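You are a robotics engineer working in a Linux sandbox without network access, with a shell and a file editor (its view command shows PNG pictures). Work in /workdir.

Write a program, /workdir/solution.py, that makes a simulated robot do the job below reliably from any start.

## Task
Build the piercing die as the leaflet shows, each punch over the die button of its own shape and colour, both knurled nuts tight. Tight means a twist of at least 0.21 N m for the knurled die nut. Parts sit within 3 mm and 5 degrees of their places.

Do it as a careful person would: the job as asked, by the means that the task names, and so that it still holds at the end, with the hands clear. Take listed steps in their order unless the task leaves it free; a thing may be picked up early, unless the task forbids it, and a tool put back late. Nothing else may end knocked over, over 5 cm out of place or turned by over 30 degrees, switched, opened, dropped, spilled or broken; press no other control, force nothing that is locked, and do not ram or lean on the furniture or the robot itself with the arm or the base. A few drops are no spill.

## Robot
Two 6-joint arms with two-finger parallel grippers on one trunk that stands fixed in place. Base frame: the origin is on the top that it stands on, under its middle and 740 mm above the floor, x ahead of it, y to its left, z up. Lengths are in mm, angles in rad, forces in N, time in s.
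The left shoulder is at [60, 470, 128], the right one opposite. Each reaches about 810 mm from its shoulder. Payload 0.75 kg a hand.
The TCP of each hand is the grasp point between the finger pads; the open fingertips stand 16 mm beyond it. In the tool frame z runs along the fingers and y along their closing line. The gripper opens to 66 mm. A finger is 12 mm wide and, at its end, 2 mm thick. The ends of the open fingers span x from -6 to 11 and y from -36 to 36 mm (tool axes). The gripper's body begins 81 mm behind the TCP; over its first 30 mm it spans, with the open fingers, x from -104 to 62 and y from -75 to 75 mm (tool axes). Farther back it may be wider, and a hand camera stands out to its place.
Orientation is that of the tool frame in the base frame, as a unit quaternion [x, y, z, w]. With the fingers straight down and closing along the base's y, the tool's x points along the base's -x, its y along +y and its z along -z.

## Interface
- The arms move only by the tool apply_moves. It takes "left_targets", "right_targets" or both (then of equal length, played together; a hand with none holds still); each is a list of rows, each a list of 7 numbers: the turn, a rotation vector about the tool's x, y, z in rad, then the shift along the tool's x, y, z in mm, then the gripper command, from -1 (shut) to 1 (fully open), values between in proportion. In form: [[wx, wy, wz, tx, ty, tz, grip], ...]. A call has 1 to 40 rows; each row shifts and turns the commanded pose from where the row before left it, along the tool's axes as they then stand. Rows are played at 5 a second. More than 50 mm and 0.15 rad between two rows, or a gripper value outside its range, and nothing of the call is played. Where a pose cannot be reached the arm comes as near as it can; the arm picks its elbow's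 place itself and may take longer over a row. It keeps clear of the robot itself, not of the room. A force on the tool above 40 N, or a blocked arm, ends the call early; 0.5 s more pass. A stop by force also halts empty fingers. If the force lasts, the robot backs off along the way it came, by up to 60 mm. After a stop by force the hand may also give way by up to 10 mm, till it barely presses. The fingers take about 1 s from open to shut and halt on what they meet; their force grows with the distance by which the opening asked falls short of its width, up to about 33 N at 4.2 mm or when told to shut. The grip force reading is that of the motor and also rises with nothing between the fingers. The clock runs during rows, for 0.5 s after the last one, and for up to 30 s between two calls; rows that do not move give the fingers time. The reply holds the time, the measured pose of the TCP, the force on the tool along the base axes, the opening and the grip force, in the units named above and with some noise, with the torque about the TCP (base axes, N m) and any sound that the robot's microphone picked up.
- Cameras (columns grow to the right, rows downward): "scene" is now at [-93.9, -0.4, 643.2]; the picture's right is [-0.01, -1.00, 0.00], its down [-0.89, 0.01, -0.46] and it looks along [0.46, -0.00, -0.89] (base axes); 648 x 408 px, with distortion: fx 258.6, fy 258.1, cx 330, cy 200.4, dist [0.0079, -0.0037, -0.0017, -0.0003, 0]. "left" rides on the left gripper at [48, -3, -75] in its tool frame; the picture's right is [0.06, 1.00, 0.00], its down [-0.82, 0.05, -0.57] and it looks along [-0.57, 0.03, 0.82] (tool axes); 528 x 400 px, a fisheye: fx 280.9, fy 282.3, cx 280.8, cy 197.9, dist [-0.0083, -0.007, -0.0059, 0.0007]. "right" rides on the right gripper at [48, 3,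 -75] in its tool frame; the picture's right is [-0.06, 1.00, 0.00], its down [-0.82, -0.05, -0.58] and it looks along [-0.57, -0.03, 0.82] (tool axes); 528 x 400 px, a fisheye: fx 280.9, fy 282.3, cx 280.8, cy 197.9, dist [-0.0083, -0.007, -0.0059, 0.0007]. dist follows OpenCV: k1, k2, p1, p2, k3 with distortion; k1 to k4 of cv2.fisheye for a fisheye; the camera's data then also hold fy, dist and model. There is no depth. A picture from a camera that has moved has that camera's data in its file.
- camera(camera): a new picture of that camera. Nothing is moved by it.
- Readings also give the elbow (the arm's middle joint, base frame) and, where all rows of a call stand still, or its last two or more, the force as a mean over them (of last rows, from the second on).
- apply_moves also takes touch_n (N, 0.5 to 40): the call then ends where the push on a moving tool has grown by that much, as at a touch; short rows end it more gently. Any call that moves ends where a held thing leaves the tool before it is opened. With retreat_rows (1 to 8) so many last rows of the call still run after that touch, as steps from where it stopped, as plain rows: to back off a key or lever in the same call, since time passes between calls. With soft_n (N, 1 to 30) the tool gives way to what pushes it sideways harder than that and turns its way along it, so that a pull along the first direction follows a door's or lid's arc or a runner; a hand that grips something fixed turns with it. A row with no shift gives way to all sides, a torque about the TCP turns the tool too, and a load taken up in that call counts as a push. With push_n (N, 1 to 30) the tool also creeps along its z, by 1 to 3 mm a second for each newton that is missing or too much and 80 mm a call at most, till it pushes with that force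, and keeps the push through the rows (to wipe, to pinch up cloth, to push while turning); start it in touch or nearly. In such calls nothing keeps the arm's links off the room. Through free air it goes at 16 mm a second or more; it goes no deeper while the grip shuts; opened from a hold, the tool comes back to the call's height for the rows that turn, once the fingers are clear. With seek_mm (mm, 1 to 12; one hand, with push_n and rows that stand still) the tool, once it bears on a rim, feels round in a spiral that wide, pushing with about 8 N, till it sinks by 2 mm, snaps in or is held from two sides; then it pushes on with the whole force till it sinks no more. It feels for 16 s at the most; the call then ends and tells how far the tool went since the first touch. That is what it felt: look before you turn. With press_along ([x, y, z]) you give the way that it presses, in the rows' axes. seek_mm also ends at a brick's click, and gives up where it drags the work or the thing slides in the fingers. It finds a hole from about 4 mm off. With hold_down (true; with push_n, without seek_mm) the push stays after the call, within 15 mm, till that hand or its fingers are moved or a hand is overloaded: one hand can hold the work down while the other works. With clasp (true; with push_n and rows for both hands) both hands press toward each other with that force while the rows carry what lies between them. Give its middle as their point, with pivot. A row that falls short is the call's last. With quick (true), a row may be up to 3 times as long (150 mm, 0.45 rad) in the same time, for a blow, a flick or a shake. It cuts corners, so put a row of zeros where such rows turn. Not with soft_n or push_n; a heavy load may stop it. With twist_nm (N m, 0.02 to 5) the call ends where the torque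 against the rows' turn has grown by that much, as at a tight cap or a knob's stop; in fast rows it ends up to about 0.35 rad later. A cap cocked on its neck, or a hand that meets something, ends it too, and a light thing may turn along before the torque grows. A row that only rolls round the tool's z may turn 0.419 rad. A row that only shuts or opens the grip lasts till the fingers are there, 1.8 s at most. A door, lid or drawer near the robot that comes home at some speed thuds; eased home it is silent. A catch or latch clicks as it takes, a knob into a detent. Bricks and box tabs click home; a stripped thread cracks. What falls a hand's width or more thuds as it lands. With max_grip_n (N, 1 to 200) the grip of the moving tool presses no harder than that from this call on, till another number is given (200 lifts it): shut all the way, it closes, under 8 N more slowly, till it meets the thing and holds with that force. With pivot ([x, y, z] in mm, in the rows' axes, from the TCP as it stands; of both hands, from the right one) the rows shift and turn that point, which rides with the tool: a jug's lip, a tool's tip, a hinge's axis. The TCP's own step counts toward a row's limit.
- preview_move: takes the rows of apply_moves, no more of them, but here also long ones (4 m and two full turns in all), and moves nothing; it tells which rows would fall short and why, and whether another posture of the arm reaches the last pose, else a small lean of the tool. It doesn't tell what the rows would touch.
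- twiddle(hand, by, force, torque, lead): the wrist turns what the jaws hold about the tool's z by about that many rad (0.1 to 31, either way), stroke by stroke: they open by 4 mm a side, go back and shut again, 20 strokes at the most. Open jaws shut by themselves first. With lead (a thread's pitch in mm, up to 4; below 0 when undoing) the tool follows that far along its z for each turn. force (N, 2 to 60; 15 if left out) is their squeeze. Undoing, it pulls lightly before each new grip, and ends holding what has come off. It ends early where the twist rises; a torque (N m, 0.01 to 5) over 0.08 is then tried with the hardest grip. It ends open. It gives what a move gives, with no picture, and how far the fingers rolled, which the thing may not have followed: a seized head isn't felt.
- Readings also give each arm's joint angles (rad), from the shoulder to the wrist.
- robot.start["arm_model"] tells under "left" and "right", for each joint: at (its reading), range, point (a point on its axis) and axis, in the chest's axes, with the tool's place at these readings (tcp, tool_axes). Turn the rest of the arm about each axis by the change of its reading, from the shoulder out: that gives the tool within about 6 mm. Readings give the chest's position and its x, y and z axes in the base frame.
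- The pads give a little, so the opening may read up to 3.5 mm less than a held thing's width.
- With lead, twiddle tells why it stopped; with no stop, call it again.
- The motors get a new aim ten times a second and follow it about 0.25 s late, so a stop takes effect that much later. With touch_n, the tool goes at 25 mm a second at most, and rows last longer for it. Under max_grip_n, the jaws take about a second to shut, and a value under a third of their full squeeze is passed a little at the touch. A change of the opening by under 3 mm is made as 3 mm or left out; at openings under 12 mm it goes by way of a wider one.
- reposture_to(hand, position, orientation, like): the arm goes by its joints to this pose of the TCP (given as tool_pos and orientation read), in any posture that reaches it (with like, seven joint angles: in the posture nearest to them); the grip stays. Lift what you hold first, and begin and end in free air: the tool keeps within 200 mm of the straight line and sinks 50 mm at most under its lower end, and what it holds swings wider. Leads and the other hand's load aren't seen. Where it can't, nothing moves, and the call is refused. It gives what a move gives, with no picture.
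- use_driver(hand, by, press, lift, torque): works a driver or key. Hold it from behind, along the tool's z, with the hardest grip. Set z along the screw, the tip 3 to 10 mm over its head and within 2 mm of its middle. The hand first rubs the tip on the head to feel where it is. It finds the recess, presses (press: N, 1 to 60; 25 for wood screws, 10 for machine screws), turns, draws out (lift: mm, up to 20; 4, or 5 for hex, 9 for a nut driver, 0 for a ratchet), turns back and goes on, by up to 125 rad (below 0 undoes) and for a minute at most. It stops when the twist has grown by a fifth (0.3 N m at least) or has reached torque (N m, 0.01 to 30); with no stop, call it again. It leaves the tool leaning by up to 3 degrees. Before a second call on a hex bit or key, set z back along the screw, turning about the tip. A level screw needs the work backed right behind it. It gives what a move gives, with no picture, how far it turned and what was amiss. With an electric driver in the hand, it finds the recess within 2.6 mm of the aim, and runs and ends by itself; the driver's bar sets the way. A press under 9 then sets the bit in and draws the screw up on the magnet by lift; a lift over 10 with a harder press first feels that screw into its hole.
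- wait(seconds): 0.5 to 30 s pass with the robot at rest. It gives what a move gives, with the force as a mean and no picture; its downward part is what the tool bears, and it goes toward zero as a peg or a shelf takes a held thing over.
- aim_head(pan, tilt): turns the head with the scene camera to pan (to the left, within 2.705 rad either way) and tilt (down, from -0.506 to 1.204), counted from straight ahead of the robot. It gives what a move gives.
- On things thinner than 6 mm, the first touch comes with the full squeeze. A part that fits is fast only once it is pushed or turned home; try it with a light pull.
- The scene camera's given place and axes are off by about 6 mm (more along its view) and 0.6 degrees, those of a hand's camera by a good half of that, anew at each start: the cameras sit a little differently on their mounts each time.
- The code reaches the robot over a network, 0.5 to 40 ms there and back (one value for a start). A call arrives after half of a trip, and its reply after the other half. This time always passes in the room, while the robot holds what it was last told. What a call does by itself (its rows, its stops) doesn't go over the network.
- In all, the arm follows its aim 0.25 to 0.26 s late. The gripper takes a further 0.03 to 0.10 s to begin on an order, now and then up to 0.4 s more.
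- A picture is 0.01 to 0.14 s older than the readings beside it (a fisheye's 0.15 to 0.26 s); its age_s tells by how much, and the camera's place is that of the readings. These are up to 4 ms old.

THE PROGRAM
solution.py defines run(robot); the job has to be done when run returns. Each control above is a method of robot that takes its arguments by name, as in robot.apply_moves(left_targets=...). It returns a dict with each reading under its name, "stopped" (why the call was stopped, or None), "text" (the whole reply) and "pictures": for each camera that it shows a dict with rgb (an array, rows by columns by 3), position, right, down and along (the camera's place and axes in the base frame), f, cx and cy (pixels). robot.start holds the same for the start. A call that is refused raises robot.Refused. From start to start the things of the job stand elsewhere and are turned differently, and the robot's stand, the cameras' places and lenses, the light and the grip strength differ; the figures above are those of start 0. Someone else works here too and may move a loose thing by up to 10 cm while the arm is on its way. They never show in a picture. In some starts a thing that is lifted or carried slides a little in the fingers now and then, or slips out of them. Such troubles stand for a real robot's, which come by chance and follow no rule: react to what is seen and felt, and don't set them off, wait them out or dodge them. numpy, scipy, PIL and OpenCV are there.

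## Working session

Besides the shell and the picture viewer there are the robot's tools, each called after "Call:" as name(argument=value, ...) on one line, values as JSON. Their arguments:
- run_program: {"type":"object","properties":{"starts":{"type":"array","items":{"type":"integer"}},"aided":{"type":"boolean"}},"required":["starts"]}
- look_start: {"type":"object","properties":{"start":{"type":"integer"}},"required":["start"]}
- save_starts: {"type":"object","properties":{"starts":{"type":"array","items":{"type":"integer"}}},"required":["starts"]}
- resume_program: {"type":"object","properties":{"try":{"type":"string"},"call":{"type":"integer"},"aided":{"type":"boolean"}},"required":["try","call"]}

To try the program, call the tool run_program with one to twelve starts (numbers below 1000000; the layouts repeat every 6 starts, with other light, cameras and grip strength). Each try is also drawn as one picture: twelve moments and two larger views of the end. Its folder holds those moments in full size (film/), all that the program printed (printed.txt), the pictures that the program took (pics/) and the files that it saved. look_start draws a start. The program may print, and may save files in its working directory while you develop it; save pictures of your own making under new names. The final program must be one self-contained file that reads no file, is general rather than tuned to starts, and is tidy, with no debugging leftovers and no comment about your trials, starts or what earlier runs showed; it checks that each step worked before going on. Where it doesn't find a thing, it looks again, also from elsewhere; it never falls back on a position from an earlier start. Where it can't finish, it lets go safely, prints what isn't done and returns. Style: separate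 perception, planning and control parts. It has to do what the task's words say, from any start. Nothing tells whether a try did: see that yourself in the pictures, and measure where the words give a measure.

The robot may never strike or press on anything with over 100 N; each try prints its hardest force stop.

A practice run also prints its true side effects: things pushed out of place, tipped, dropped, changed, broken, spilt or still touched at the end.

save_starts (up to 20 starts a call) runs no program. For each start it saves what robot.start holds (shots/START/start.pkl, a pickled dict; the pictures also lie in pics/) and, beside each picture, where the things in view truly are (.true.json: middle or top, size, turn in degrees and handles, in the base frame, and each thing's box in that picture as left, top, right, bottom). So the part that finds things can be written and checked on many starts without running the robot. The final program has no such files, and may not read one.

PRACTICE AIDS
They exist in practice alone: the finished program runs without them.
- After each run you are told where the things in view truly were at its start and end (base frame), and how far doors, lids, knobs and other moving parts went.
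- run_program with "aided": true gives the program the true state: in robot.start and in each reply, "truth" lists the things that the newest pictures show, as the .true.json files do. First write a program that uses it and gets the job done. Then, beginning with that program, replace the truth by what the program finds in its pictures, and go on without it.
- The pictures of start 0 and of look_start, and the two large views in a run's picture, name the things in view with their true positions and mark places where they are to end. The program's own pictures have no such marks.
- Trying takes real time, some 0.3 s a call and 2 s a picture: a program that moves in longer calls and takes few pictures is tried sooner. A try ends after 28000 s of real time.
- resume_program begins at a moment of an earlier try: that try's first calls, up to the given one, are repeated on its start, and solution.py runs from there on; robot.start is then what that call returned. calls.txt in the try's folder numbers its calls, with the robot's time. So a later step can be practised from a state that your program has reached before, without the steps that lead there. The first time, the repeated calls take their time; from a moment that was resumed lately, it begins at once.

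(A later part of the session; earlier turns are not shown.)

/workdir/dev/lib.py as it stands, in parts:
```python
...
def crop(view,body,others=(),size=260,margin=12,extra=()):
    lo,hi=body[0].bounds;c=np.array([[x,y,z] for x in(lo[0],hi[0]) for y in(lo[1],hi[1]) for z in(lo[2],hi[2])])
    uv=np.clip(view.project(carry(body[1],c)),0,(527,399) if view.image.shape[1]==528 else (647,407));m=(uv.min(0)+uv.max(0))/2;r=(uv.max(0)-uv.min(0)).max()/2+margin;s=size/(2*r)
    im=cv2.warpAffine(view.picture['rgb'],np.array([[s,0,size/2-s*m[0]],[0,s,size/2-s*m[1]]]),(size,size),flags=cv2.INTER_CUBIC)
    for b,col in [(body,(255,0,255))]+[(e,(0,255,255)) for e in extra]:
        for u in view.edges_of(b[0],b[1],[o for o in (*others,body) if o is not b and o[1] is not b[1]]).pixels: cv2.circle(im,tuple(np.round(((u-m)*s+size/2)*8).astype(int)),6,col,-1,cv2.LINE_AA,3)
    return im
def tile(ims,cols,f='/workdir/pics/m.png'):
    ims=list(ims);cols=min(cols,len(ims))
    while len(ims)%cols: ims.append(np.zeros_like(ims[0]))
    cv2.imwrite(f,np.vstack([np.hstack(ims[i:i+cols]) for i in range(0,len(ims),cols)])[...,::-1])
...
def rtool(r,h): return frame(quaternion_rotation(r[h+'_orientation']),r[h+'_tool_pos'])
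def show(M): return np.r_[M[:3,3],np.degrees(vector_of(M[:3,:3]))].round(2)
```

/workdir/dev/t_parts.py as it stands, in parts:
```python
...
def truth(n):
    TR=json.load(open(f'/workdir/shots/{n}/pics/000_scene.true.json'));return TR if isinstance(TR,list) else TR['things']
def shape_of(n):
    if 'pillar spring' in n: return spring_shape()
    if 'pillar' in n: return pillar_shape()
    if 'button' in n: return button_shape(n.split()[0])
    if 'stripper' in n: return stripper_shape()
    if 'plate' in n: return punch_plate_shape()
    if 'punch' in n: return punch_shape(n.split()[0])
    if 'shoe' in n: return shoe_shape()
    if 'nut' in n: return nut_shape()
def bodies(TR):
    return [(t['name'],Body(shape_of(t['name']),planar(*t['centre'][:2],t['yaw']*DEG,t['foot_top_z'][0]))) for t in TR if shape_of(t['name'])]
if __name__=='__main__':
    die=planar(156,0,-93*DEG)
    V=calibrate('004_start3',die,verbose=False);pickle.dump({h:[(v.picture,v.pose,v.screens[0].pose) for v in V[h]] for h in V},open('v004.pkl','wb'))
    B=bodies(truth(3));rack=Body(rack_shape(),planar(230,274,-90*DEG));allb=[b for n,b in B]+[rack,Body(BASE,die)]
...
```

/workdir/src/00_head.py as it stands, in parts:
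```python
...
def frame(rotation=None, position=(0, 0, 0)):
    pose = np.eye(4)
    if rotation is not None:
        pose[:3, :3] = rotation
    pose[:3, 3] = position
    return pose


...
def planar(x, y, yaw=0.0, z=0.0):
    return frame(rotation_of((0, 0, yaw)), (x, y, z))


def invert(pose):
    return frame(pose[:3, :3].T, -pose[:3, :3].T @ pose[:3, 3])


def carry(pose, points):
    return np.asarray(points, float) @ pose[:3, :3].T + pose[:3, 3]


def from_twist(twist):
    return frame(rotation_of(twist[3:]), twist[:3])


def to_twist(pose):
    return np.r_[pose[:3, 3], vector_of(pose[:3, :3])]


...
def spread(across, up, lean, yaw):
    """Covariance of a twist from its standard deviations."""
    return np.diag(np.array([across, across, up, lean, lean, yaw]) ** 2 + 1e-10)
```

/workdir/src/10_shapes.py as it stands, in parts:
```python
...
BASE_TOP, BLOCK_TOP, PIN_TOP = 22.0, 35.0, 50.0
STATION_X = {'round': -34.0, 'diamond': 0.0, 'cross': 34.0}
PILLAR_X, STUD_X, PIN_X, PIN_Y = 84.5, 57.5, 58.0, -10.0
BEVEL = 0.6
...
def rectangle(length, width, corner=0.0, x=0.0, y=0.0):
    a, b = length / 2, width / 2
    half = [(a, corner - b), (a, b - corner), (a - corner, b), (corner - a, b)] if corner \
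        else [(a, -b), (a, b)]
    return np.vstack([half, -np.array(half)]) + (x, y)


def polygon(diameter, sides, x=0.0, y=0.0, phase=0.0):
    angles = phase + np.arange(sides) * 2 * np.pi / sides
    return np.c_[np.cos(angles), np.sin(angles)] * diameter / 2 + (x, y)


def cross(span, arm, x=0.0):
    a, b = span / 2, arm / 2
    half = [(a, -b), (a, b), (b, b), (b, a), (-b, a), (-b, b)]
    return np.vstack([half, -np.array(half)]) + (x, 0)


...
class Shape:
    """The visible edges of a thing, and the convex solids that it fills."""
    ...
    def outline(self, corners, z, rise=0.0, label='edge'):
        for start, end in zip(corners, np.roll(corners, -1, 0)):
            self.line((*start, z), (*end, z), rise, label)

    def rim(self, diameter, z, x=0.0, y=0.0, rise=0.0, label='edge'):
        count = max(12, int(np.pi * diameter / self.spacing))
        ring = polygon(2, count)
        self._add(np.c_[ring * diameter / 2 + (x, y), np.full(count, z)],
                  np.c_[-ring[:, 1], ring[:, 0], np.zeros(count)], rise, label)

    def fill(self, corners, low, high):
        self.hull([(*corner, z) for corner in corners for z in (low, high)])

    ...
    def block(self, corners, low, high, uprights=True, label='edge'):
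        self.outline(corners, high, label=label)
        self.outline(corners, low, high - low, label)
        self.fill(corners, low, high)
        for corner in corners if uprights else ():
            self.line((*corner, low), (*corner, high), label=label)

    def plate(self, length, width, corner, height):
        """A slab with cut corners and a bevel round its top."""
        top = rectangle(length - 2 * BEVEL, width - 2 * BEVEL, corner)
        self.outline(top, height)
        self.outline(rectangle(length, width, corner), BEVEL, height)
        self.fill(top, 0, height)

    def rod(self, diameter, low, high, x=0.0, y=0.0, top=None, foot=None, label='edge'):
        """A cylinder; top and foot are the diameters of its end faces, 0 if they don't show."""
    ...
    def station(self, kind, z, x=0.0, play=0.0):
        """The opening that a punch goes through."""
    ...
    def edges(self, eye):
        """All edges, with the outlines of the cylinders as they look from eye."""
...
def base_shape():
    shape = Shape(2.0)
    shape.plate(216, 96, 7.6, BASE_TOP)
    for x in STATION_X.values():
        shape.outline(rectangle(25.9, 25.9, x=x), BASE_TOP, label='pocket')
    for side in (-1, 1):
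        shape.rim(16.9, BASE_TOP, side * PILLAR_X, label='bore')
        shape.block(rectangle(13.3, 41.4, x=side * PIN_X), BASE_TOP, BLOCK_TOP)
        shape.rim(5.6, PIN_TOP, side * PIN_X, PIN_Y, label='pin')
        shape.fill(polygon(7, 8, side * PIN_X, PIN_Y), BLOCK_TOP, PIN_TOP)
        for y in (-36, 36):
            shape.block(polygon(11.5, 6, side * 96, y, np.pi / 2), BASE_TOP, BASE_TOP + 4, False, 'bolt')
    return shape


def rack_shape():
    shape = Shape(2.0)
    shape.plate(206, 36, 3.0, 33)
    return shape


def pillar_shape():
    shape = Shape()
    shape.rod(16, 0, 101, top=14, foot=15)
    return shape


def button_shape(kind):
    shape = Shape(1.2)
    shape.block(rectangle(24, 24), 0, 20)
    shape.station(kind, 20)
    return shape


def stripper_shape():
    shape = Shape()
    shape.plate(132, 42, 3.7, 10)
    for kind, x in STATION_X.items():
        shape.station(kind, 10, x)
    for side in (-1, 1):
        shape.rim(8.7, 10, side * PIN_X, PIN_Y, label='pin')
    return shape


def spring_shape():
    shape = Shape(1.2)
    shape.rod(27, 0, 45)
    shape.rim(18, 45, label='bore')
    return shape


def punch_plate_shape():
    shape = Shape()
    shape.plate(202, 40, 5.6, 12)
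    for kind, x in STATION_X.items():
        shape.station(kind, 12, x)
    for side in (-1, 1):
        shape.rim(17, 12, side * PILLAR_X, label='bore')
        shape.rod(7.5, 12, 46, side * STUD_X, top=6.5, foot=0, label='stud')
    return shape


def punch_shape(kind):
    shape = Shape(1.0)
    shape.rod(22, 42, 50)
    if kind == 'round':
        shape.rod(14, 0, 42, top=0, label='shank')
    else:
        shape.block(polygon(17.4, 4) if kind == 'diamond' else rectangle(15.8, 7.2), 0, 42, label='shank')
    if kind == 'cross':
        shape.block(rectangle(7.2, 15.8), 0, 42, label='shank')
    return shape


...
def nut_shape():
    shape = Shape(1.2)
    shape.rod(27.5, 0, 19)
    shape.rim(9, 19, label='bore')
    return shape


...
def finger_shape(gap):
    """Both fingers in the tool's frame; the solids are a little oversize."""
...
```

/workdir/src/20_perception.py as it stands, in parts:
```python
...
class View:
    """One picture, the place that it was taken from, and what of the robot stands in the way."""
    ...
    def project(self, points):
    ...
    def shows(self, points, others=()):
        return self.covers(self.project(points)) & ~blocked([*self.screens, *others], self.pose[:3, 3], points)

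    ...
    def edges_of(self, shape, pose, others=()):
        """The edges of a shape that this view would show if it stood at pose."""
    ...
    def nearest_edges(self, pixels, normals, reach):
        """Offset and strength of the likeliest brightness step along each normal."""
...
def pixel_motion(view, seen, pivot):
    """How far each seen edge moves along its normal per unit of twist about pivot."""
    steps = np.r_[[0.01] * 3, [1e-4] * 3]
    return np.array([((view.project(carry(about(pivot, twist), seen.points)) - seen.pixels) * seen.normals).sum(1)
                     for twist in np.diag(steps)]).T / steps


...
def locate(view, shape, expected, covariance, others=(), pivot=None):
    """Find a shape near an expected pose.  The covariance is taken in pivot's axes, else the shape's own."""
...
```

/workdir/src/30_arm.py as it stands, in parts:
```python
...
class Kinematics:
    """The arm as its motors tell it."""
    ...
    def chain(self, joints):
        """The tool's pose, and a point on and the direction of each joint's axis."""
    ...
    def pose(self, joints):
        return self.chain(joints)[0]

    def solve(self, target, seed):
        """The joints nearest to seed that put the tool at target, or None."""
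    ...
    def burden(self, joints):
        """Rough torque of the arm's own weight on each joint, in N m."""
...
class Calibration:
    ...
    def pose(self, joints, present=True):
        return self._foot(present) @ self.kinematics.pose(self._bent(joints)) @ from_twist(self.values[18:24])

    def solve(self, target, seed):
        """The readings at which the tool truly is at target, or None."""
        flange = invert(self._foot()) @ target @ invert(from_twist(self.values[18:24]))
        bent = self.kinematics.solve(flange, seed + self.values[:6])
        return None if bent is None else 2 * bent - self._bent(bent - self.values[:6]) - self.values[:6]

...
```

View /workdir/pics/m.png

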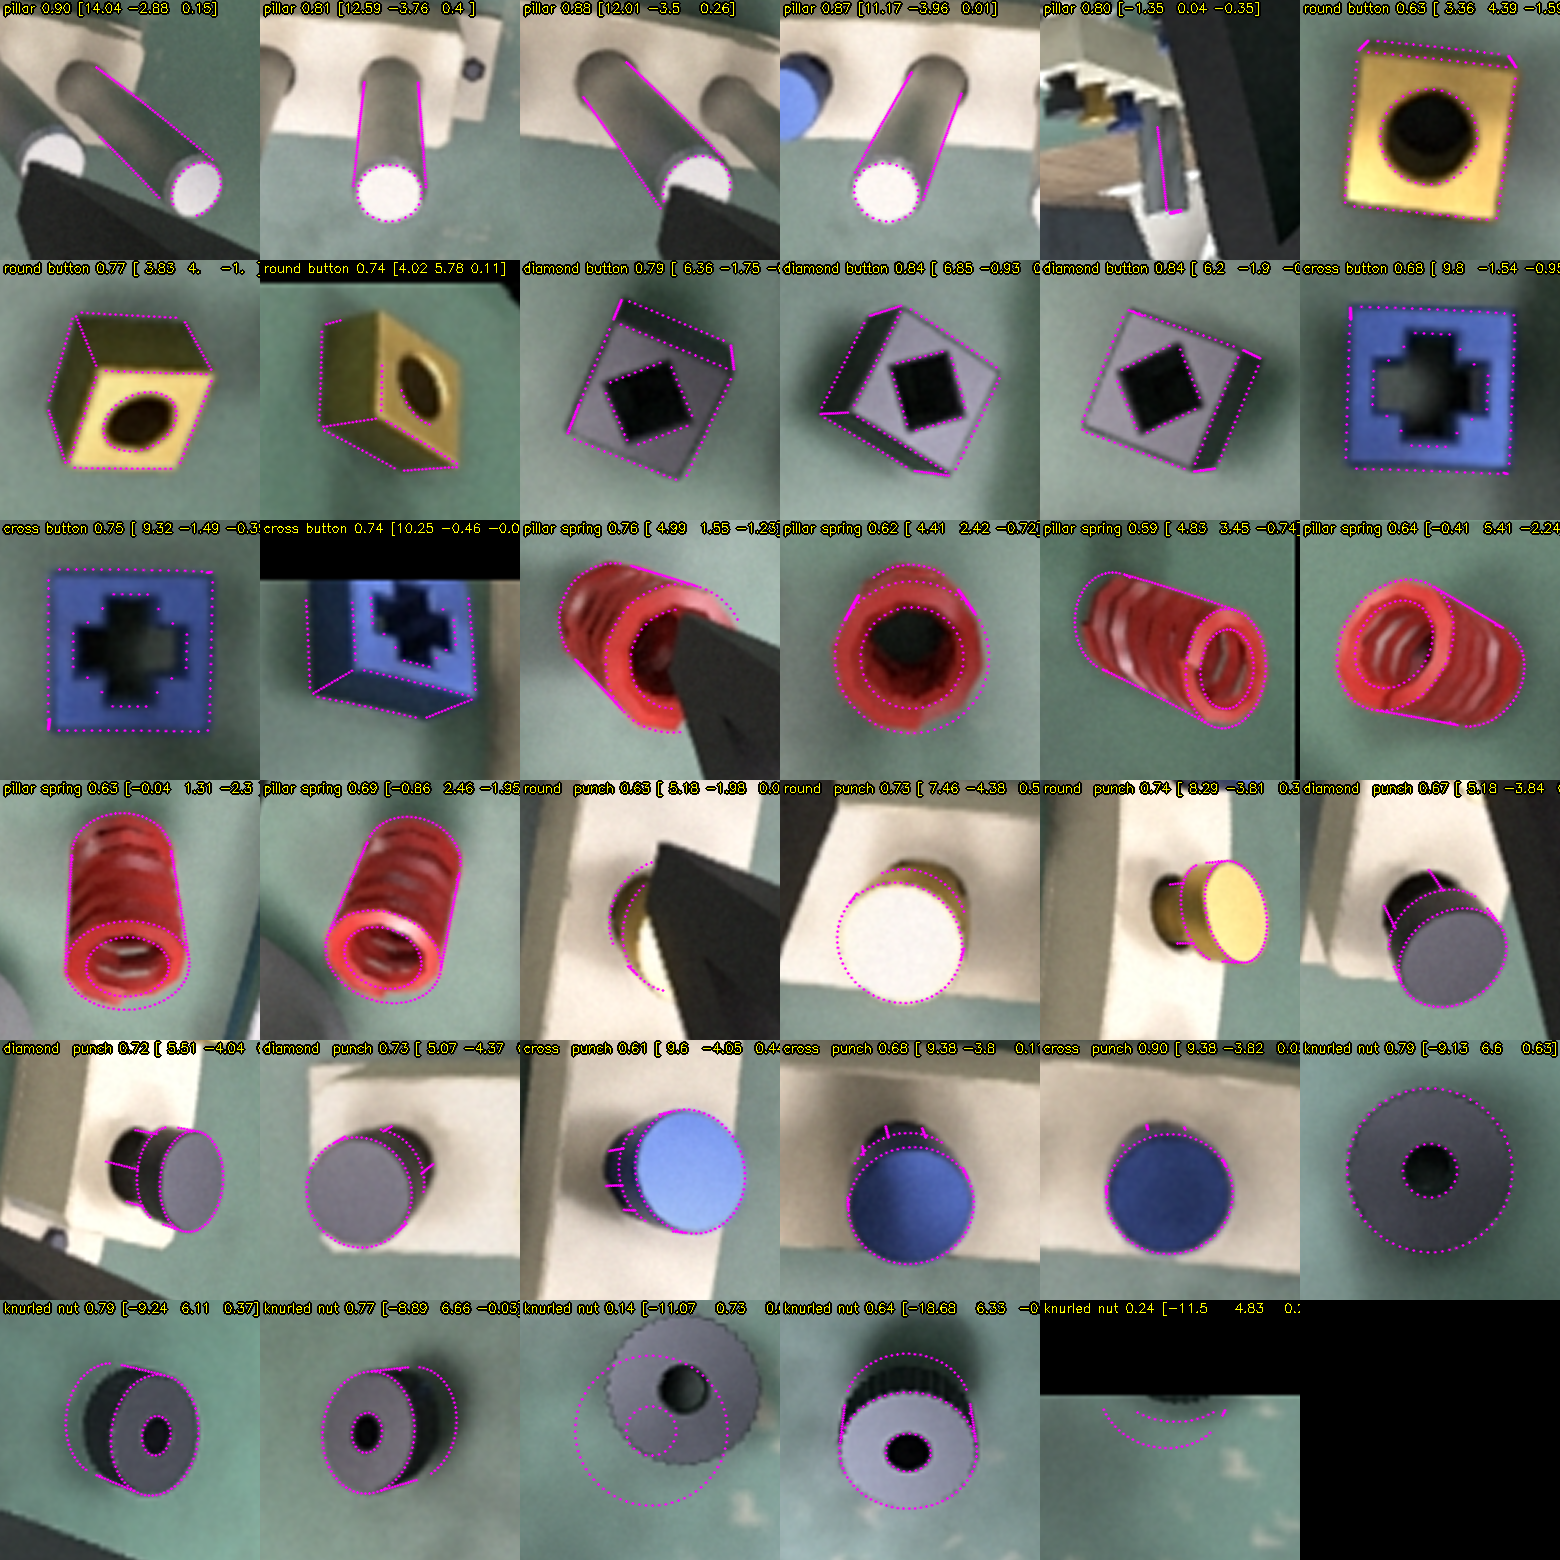

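```bash
cd /workdir/dev; cat > bundle.py <<'E'
from t_parts import *
from scipy.optimize import least_squares
from scipy.sparse import lil_matrix
P0=dict(bw=24,br=14.6,bd=18.6,bcs=17,bca=8.2,so=26.6,si=17.5,sh=43.5,no=27.5,ni=9,nl=7,nh=19,pt=14,pd=16,ph=101,hd=22,hl=42,hh=50,
 rl=206,rw=36,rh=33,rc=2,sl=132,sw=42,st=10,sr=14.8,sd=18.6,scs=16.7,sca=8.2,sp=8.7,spx=58,spy=-10,
 pl=202,pw=40,pth=12,pr=14.8,pdm=18.6,pcs=16.7,pca=8.2,pb=17,pbx=84.5,stx=57.5,std=7.5,sth=46,stt=6.5,
 tl=202,tw=40,tt=12,tb=17,ts=9.6,tsd=17,tsh=33,
 BL=216,BW=96,BH=22,BC=7.6,pk=25.9,pkx=34,bo=16.9,bkl=13.3,bkw=41.4,bkx=58,bkh=35,pind=5.6,pinh=50,btd=11.5,btx=96,bty=36,bth=4)
def holes(s,z,x,r,d,cs,ca,kinds):
    for k,xx in zip(('round','diamond','cross'),x):
        if k not in kinds:continue
        if k=='round':s.rim(r,z,xx)
        elif k=='diamond':s.outline(polygon(d,4,xx),z)
        else:s.outline(cross(cs,ca,xx),z)
def build(n,p):
    class g: pass
    g.__dict__;g=type('g',(),p);s=Shape(1.5);ALL=('round','diamond','cross');X=(-g.pkx,0,g.pkx)
    if 'spring' in n: s.rod(g.so,0,g.sh);s.rim(g.si,g.sh)
    elif 'pillar' in n: s.rod(g.pd,0,g.ph,top=g.pt,foot=0)
    elif 'button' in n: s.block(rectangle(g.bw,g.bw),0,20);holes(s,20,(0,0,0),g.br,g.bd,g.bcs,g.bca,[n.split()[0]])
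    elif 'stripper' in n:
        s.plate(g.sl,g.sw,3.7,g.st);holes(s,g.st,X,g.sr,g.sd,g.scs,g.sca,ALL)
        for k in(-1,1):s.rim(g.sp,g.st,k*g.spx,g.spy)
    elif 'plate' in n:
        s.plate(g.pl,g.pw,5.6,g.pth);holes(s,g.pth,X,g.pr,g.pdm,g.pcs,g.pca,ALL)
        for k in(-1,1):s.rim(g.pb,g.pth,k*g.pbx);s.rod(g.std,g.pth,g.sth,k*g.stx,top=g.stt,foot=0)
    elif 'punch' in n: s.rod(g.hd,g.hl,g.hh)
    elif 'shoe' in n:
        s.plate(g.tl,g.tw,5.6,g.tt)
        for k in(-1,1):s.rim(g.tb,g.tt,k*g.pbx);s.rim(g.ts,g.tt,k*g.stx)
        s.rod(g.tsd,g.tt,g.tsh)
    elif 'nut' in n: s.rod(g.no,g.nl,g.nh);s.rim(g.ni,g.nh)
    elif n=='rack': s.plate(g.rl,g.rw,g.rc,g.rh)
    elif n=='base':
        s.plate(g.BL,g.BW,g.BC,g.BH)
        for x in X:s.outline(rectangle(g.pk,g.pk,x=x),g.BH)
        for k in(-1,1):
            s.rim(g.bo,g.BH,k*g.pbx);s.block(rectangle(g.bkl,g.bkw,x=k*g.bkx),g.BH,g.bkh);s.rim(g.pind,g.pinh,k*g.spx,g.spy);s.fill(polygon(7,8,k*g.spx,g.spy),g.bkh,g.pinh)
            for y in(-1,1):s.block(polygon(g.btd,6,k*g.btx,y*g.bty,np.pi/2),g.BH,g.BH+g.bth,False)
    return s
if __name__=='__main__':
    V=pickle.load(open('v004.pkl','rb'));fix=planar(156,0,-90.7*DEG)@invert(planar(156,0,-93*DEG))
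    views=[View(p,fix@c,[Body(finger_shape(66),fix@t)]) for h in V for p,c,t in V[h]]
    B=[(n,b.pose) for n,b in bodies(truth(3))]+[('rack',planar(230,274,-90*DEG)),('base',planar(156,0,-90.7*DEG))]
    names=[n for n,_ in B];pose0=[p for _,p in B];pose=list(pose0);p=dict(P0);keys=list(p);vp0=[v.pose for v in views]
    for it,reach in enumerate((0,6,4,3,2.5,2,2,2)):
        bs=[Body(build(n,p),q) for n,q in zip(names,pose)]
        if reach==0:
            for v in views:
                big=Shape();pts=[]
                for b in bs:
                    e=b.shape.fixed_edges;big.pieces.append(Edges(carry(b.pose,e.points),e.tangents@b.pose[:3,:3].T,e.rises,e.labels))
                    for so in b.shape.solids: n=so.normals@b.pose[:3,:3].T;big.solids.append(Solid(n,so.offsets+n@b.pose[:3,3],carry(b.pose,so.centre),so.radius))
                f=locate(v,big,np.eye(4),spread(4,2,.01,.01),pivot=frame(position=v.pose[:3,3]*(1,1,0)))
                v.screens=[Body(v.screens[0].shape,invert(f.pose)@v.screens[0].pose)];v.pose=invert(f.pose)@v.pose
            continue
        nb,nv=len(bs),len(views);N=len(keys)+3*nb+6*nv;H=np.zeros((N,N));gv=np.zeros(N)
        alt={}
        for n in set(names):
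            s0=build(n,p);e0=s0.edges((300,200,500)).points
            for k in keys:
                s1=build(n,{**p,k:p[k]+1e-4});e1=s1.edges((300,200,500)).points
                if e1.shape==e0.shape and np.abs(e1-e0).max()>0:alt.setdefault(n,[]).append((k,s1))
        res=[]
        for vi,v in enumerate(views):
            for bi,b in enumerate(bs):
                if np.linalg.norm(b.pose[:3,3]-v.pose[:3,3])>300:continue
                seen=v.edges_of(b.shape,b.pose,[o for o in bs if o is not b])
                if len(seen.points)<8:continue
                off,st=v.nearest_edges(seen.pixels,seen.normals,reach);w=st/(st+15)/(1+(off/(reach*.35))**2);res+=list(off[st>0])
                eye=carry(invert(b.pose),v.pose[:3,3]);e0=carry(b.pose,b.shape.edges(eye).points)
                from scipy.spatial import cKDTree;idx=cKDTree(e0).query(seen.points)[1]
                J=np.zeros((len(off),N))
                for k,s1 in alt[names[bi]]:
                    e1=s1.edges(eye).points
                    if len(e1)==len(e0):J[:,keys.index(k)]=((v.project(carry(b.pose,e1[idx]))-seen.pixels)*seen.normals).sum(1)/1e-4
                J[:,len(keys)+3*bi:len(keys)+3*bi+3]=pixel_motion(v,seen,b.pose)[:,[0,1,5]]
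                a=len(keys)+3*nb+6*vi;J[:,a:a+6]=-pixel_motion(v,seen,v.pose)
                H+=(J.T*w)@J;gv+=(J.T*w)@off
        sig=np.r_[[3]*len(keys),[.3,.3,.02]*(nb-2),[5,5,.05]*2,[4,4,4,.02,.02,.02]*nv]
        for k in('ph','hh','nh','st','sth','tsh','BH','bw','sl','pl','tl'):sig[keys.index(k)]=.25 if k!='BH' else 2
        dev=np.r_[[p[k]-P0[k] for k in keys],np.concatenate([to_twist(invert(a)@b)[[0,1,5]] for a,b in zip(pose0,pose)]),np.concatenate([to_twist(invert(a)@v.pose) for a,v in zip(vp0,views)])]
        C=np.linalg.inv(H+np.diag(sig**-2.));d=C@(gv-dev/sig**2)
        for i,k in enumerate(keys):p[k]+=d[i]
        for bi in range(nb):x=d[len(keys)+3*bi:][:3];pose[bi]=pose[bi]@planar(*x)
        for vi,v in enumerate(views):
            new=v.pose@from_twist(d[len(keys)+3*nb+6*vi:][:6]);v.screens=[Body(v.screens[0].shape,new@invert(v.pose)@v.screens[0].pose)];v.pose=new
        print(it,np.median(np.abs(res)).round(3),end='; ')
    print();print(' '.join(f'{k}={p[k]:.2f}({np.sqrt(C[i,i]):.1f})' for i,k in enumerate(keys)))
    print([show(q)[[0,1,5]].tolist() for q in pose[-2:]])
    pickle.dump(([(v.picture,v.pose,v.screens[0].pose) for v in views],names,pose,p),open('b004.pkl','wb'))
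    bs=[Body(build(n,p),q) for n,q in zip(names,pose)];ims=[]
    for n,b in zip(names,bs):
        if not any(k in n for k in('rack','base','plate','shoe')):continue
        c=carry(b.pose,b.shape.middle)
        for v in sorted([v for v in views if v.shows(c[None])[0]],key=lambda v:np.linalg.norm(v.pose[:3,3]-c))[:4:3]:ims.append(crop(v,b,[o for o in bs if o is not b],size=500,margin=0))
    tile(ims,3)
E
time python3 bundle.py
```

```text
1 0.475; 2 0.354; 3 0.306; 4 0.291; 5 0.281; 6 0.273; 7 0.27; 
bw=23.57(0.0) br=13.74(0.2) bd=17.88(0.2) bcs=16.41(0.2) bca=7.82(0.3) so=26.00(0.0) si=16.92(0.1) sh=42.41(0.1) no=27.41(0.1) ni=8.61(0.1) nl=7.36(0.2) nh=18.89(0.2) pt=13.76(0.2) pd=15.83(0.1) ph=101.17(0.2) hd=21.63(0.1) hl=39.57(0.2) hh=49.59(0.1) rl=201.51(0.4) rw=39.20(0.1) rh=32.12(0.1) rc=3.30(0.4) sl=132.30(0.2) sw=42.02(0.1) st=9.02(0.1) sr=14.97(0.2) sd=18.72(0.3) scs=16.94(0.2) sca=8.54(0.3) sp=8.83(0.2) spx=58.07(0.1) spy=-10.01(0.1) pl=202.55(0.2) pw=40.10(0.0) pth=10.77(0.1) pr=14.48(0.1) pdm=18.58(0.2) pcs=16.72(0.2) pca=8.18(0.2) pb=17.06(0.1) pbx=84.94(0.1) stx=57.93(0.1) std=7.57(0.1) sth=45.98(0.1) stt=6.01(0.1) tl=202.15(0.2) tw=39.95(0.1) tt=11.01(0.1) tb=16.79(0.1) ts=9.60(0.1) tsd=16.94(0.1) tsh=32.46(0.1) BL=216.68(0.1) BW=96.22(0.1) BH=21.04(0.1) BC=7.73(0.1) pk=25.91(0.0) pkx=34.05(0.0) bo=16.96(0.1) bkl=13.30(0.0) bkw=41.55(0.1) bkx=58.26(0.0) bkh=34.18(0.1) pind=5.69(0.1) pinh=48.60(0.2) btd=12.57(0.1) btx=94.28(0.1) bty=35.08(0.1) bth=1.79(0.1)
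[[230.17, 274.87, -89.98], [159.69, -0.3, -90.05]]
real	0m19.241s
user	0m25.548s
sys	0m0.569s
```

View /workdir/pics/m.png

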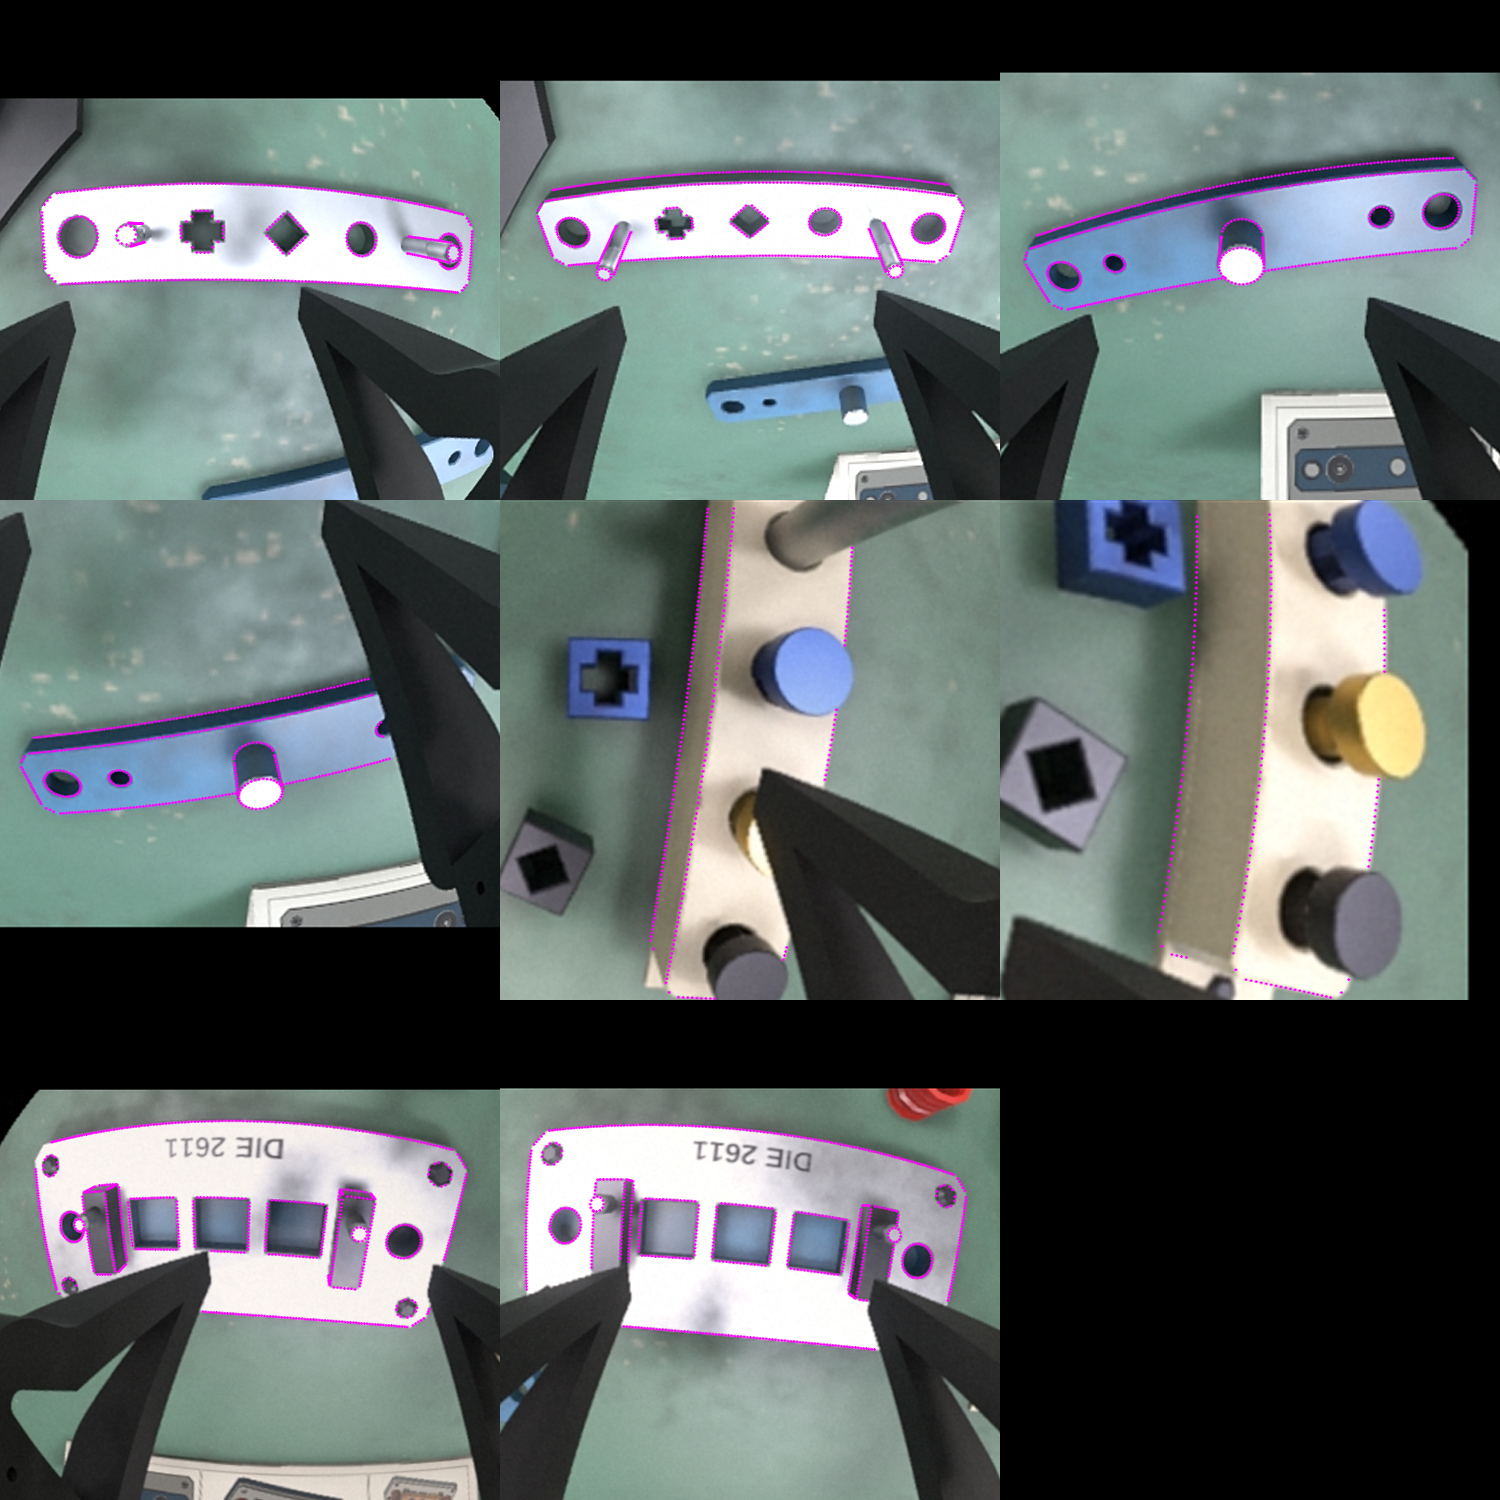

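```bash
cd /workdir; python3 - <<'E'
s=open('src/10_shapes.py').read()
rep=[("PILLAR_X, STUD_X, PIN_X, PIN_Y = 84.5, 57.5, 58.0, -10.0","PILLAR_X, STUD_X, PIN_X, PIN_Y = 85.0, 58.0, 58.0, -10.0"),
("self.outline(rectangle(length, width, corner), BEVEL, height)","self.outline(rectangle(length, width, corner), 1.5, height)"),
("shape.plate(216, 96, 7.6, BASE_TOP)","shape.plate(216.6, 96.2, 7.7, BASE_TOP)"),
("shape.rim(16.9, BASE_TOP","shape.rim(17, BASE_TOP"),
("rectangle(13.3, 41.4, x=side * PIN_X)","rectangle(13.3, 41.5, x=side * 58.2)"),
("shape.rim(5.6, PIN_TOP,","shape.rim(5.7, PIN_TOP - 0.4,"),
("for y in (-36, 36):\n            shape.block(polygon(11.5, 6, side * 96, y, np.pi / 2), BASE_TOP, BASE_TOP + 4, False, 'bolt')",
 "for y in (-35.1, 35.1):\n            shape.block(polygon(12.6, 6, side * 94.2, y, np.pi / 2), BASE_TOP, BASE_TOP + 2, False, 'bolt')"),
("shape.plate(206, 36, 3.0, 33)","shape.plate(202, 39.4, 3.0, 33)"),
("shape.rod(16, 0, 101, top=14, foot=15)","shape.rod(15.9, 0, 101, top=13.8, foot=15)"),
("shape.block(rectangle(24, 24), 0, 20)\n    shape.station(kind, 20)","shape.block(rectangle(23.6, 23.6), 0, 20)\n    shape.station(kind, 20, play=-0.6)"),
("shape.plate(132, 42, 3.7, 10)","shape.plate(132.3, 42, 3.7, 10)"),
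("shape.rod(27, 0, 45)\n    shape.rim(18, 45, label='bore')","shape.rod(26, 1, 43.3)\n    shape.rim(17, 43.3, label='bore')"),
("shape.rod(7.5, 12, 46, side * STUD_X, top=6.5","shape.rod(7.6, 12, 46, side * STUD_X, top=6"),
("shape.rod(22, 42, 50)","shape.rod(21.7, 40, 50)"),("14, 0, 42, top=0","13.6, 0, 40, top=0"),("0, 42, label='shank'","0, 40, label='shank'"),
("shape.rod(27.5, 0, 19)\n    shape.rim(9, 19, label='bore')","shape.rod(27.4, 7.5, 19)\n    shape.rim(8.6, 19, label='bore')\n    shape.fill(polygon(18, 12), 0, 7.5)"),
]
for a,b in rep:
    assert a in s,a
    s=s.replace(a,b)
s=s.replace("shape.plate(202, 40, 5.6, 12)","shape.plate(202.3, 40, 5.6, 12)")
open('src/10_shapes.py','w').write(s)
E
cd dev; cat > stiff.py <<'E'
from lib import *
for run in('004_start3','005_start0','005_start4','006_start3'):
    LL=pickle.load(open(f'/workdir/runs/{run}/log.pkl','rb'));st=LL[0]['r']
    for h in('left','right'):
        K=Kinematics(st,h);X=[];Y=[];B=[];E=[];Q=[]
        for l in LL:
            if l['kind']!='move' or l['hand']!=h or 'out of reach' in l['r']['text']:continue
            r=l['r'];q0=np.array(r[h+'_joint angles'])[JOINTS];q=K.solve(rtool(r,h),q0);qc=K.solve(frame(*l['cmd']),q0)
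            if qc is None or q is None or np.abs(qc-q).max()>.09:continue
            T,P,A=K.chain(q);J=np.vstack([np.cross(A,T[:3,3]-P).T/1000,A.T])
            X.append(qc-q);Y.append(J.T@np.r_[r[h+'_force'],r[h+'_wrist_torque']]);B.append(K.burden(q));E.append(q-q0);Q.append(q)
        X,Y,B,E=map(np.array,(X,Y,B,E))
        if len(X)<15:continue
        print(run,h,len(X),'dq',E.mean(0)*1e3,E.std(0)*1e3)
        o=[]
        for j in range(6):
            A_=np.c_[X[:,j],B[:,j],np.ones(len(X))];c=np.linalg.lstsq(A_,Y[:,j],rcond=None)[0];o.append(f'k={c[0]:.0f} b={c[1]:.2f} c={c[2]:.2f} r={np.std(Y[:,j]-A_@c):.2f}/{np.std(Y[:,j]):.2f}')
        print('   ',' | '.join(o))
print(K.axes,K.points,K.limits,B[:5])
E
python3 stiff.py
```

```text
004_start3 left 17 dq [-0.39 -0.36  0.58  0.15 -0.56 -0.2 ] [0.83 0.93 0.96 1.05 1.05 1.04]
    k=-1 b=0.00 c=0.00 r=0.55/0.55 | k=24 b=0.49 c=-2.75 r=1.16/1.46 | k=42 b=-1.57 c=6.70 r=4.26/4.47 | k=-10 b=-0.35 c=0.07 r=0.18/0.19 | k=-32 b=-9.68 c=-0.19 r=2.84/3.00 | k=0 b=-4.74 c=-0.01 r=0.03/0.03
004_start3 right 20 dq [ 0.03  0.38 -0.57  0.14 -0.1  -0.06] [1.08 1.13 1.46 0.84 1.37 1.13]
    k=3 b=0.00 c=0.10 r=0.82/0.82 | k=31 b=0.15 c=-0.00 r=0.78/1.00 | k=-460 b=0.92 c=-5.19 r=2.29/4.40 | k=-27 b=-1.26 c=0.40 r=0.30/0.35 | k=200 b=-2.48 c=-1.29 r=2.83/3.14 | k=-1 b=-2.59 c=-0.01 r=0.05/0.05
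005_start0 left 61 dq [-0.24  0.11 -0.21  0.15  0.28 -0.17] [0.8  0.83 1.1  0.87 1.06 1.16]
    k=-21 b=0.00 c=-0.09 r=0.40/0.41 | k=-59 b=0.09 c=0.08 r=1.36/1.60 | k=-434 b=-12.02 c=44.33 r=1.81/3.28 | k=-11 b=0.11 c=0.07 r=0.19/0.19 | k=100 b=-13.51 c=0.41 r=1.57/1.77 | k=-2 b=1.60 c=-0.01 r=0.04/0.04
005_start0 right 61 dq [-0.24  0.44 -1.17 -0.21  0.33 -0.66] [0.67 2.26 4.27 0.97 2.51 1.11]
    k=-80 b=-0.00 c=-0.37 r=0.51/0.57 | k=-1 b=0.03 c=0.57 r=1.97/1.97 | k=-406 b=-35.23 c=134.59 r=3.28/4.72 | k=-19 b=0.05 c=0.27 r=0.19/0.20 | k=221 b=-23.88 c=1.36 r=2.73/3.16 | k=-3 b=-1.61 c=-0.02 r=0.03/0.04
005_start4 left 61 dq [-0.27  0.03 -0.27 -0.07  0.03 -0.27] [0.68 0.85 1.26 1.   1.36 1.21]
    k=-75 b=0.00 c=-0.09 r=0.33/0.39 | k=-46 b=-0.06 c=0.12 r=1.33/1.55 | k=-465 b=-2.36 c=8.00 r=1.65/3.41 | k=-29 b=-0.78 c=0.30 r=0.17/0.19 | k=145 b=-13.96 c=0.54 r=1.67/1.98 | k=-7 b=-4.49 c=-0.03 r=0.04/0.05
005_start4 right 61 dq [-0.27 -0.21  0.41 -0.01 -0.29 -0.26] [0.54 0.96 1.39 0.95 1.31 1.11]
    k=-89 b=-0.00 c=-0.38 r=0.44/0.55 | k=-20 b=0.11 c=-0.43 r=1.65/1.70 | k=-332 b=2.77 c=-11.50 r=2.87/3.99 | k=-10 b=-0.08 c=0.20 r=0.21/0.21 | k=165 b=-15.78 c=0.81 r=2.37/2.79 | k=-4 b=-2.62 c=-0.01 r=0.03/0.04
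006_start3 left 113 dq [-0.14 -0.39  0.64  0.3  -0.42  0.05] [0.7  0.64 1.11 0.87 1.02 0.92]
    k=-63 b=0.00 c=-0.16 r=0.30/0.34 | k=5 b=0.31 c=-1.50 r=1.46/1.47 | k=-493 b=8.47 c=-32.98 r=1.30/3.70 | k=20 b=-0.44 c=-0.19 r=0.15/0.16 | k=350 b=-21.45 c=1.06 r=1.78/2.18 | k=-5 b=26.82 c=-0.02 r=0.03/0.04
[[ 0.    0.    1.  ]
 [-0.    1.    0.  ]
 [-0.    1.    0.  ]
 [ 1.    0.   -0.09]
 [-0.    1.   -0.  ]
 [-0.01 -0.   -1.  ]] [[  60.  -470.1   80. ]
 [  60.  -470.1  128. ]
 [  98.7 -470.   431.4]
 [ 297.9 -469.7  413.2]
 [ 397.5 -469.5  404. ]
 [ 396.4 -469.6  299.3]] [[-3.05  3.05]
 [-1.82  1.22]
 [ 0.03  3.11]
 [-3.05  3.05]
 [-1.83  2.2 ]
 [-3.05  3.05]] [[ 0.    3.03  3.88  0.03  0.07 -0.  ]
 [ 0.    5.5   3.87  0.05  0.06 -0.  ]
 [ 0.    7.79  3.65  0.08 -0.   -0.  ]
 [ 0.    7.79  3.65  0.08 -0.   -0.  ]
 [ 0.    7.79  3.66  0.08  0.01 -0.  ]]
```

```bash
cd /workdir/dev; cat > stiff.py <<'E'
from lib import *
for run in('005_start0','005_start4','006_start3'):
    LL=pickle.load(open(f'/workdir/runs/{run}/log.pkl','rb'));st=LL[0]['r']
    for h in('left','right'):
        K=Kinematics(st,h);D=[]
        for l in LL:
            if l['kind']!='move' or l['hand']!=h or 'out of reach' in l['r']['text']:continue
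            r=l['r'];q0=np.array(r[h+'_joint angles'])[JOINTS];q=K.solve(rtool(r,h),q0);qc=K.solve(frame(*l['cmd']),q0)
            if qc is None or q is None or np.abs(qc-q).max()>.09:continue
            T,P,A=K.chain(q);J=np.vstack([np.cross(A,T[:3,3]-P).T/1000,A.T])
            D.append((qc-q,J,np.array(r[h+'_force']),np.array(r[h+'_wrist_torque']),K.burden(q),q0,T[:3,3]-K.pose(q0)[:3,3]))
        if len(D)<25:continue
        print(run,h,len(D),'fk',np.mean([d[6] for d in D],0),np.std([d[6] for d in D],0))
        for nm,M in(('pinv',lambda J:np.linalg.pinv(J[:3].T)),('full',lambda J:np.linalg.inv(J.T)[:3]),('3j',lambda J:np.c_[np.linalg.inv(J[:3,:3].T),np.zeros((3,3))])):
            A=np.vstack([np.c_[-M(J)*dq,(-M(J)*b)[:,1:3]] for dq,J,F,Tq,b,_,_ in D]);y=np.concatenate([d[2] for d in D])
            c=np.linalg.lstsq(A,y,rcond=None)[0];print('  ',nm,c,(y-A@c).reshape(-1,3).std(0),y.reshape(-1,3).std(0))
E
python3 stiff.py
```

```text
005_start0 left 61 fk [0.07 0.01 0.02] [0.3  0.26 0.33]
   pinv [    50.9     125.18    515.18     69.04     49.8  -54632.47     -0.08      0.24] [1.74 5.51 3.25] [2.74 9.37 4.31]
   full [  6.16 119.85 212.63 294.56 -75.67  -1.87  -0.09   0.01] [1.86 4.67 2.16] [2.74 9.37 4.31]
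   3j [  2.03  92.43 267.07  -0.     0.     0.    -0.08   0.08] [1.87 5.16 4.18] [2.74 9.37 4.31]
005_start0 right 61 fk [0.19 0.1  0.12] [0.32 0.22 0.31]
   pinv [     209.79      186.91      626.1       140.3       395.15 -1291461.65        0.27        0.19] [ 2.46 10.5   6.79] [ 3.69 16.69  4.7 ]
   full [  87.82  194.72   51.79 -279.65 -267.12  -57.47    0.42    0.06] [2.03 8.45 6.12] [ 3.69 16.69  4.7 ]
   3j [ 21.29 161.54  61.95  -0.     0.     0.     0.23  -0.17] [ 2.49 11.12  7.99] [ 3.69 16.69  4.7 ]
005_start4 left 61 fk [ 0.13 -0.03  0.07] [0.25 0.24 0.3 ]
   pinv [     85.89     102.45     602.93      48.17     -68.36 -128852.37       0.19       0.28] [1.93 5.02 2.93] [ 2.6  10.66  4.05]
   full [ 63.56 122.49 239.59 -11.02 -53.6  -14.6    0.24   0.09] [1.17 3.49 1.69] [ 2.6  10.66  4.05]
   3j [ 57.43  88.51 317.31   0.     0.     0.     0.16   0.14] [1.64 4.4  4.36] [ 2.6  10.66  4.05]
005_start4 right 61 fk [ 0.12 -0.06 -0.01] [0.25 0.18 0.35]
   pinv [    98.49    153.09    662.85     71.45    242.33 -63427.63      0.31      0.55] [1.84 8.37 4.46] [ 3.25 14.72  3.76]
   full [  92.39  126.52   19.05  238.96 -201.74  -57.03    0.25   -0.03] [2.46 9.49 5.59] [ 3.25 14.72  3.76]
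   3j [ 33.47  98.5  126.61   0.     0.     0.     0.17   0.01] [2.27 9.62 5.28] [ 3.25 14.72  3.76]
006_start3 left 113 fk [-0.01  0.08 -0.01] [0.26 0.24 0.33]
   pinv [   139.18     85.96    783.75     -6.2     332.02 413228.85      0.1       0.62] [1.15 3.95 1.98] [ 2.44 11.38  3.79]
   full [ 76.09 117.52 205.2  168.13  65.8  -16.71   0.14  -0.04] [0.99 3.31 1.55] [ 2.44 11.38  3.79]
   3j [ 40.19  67.37 347.22  -0.     0.     0.     0.12   0.28] [1.29 3.88 4.31] [ 2.44 11.38  3.79]
```

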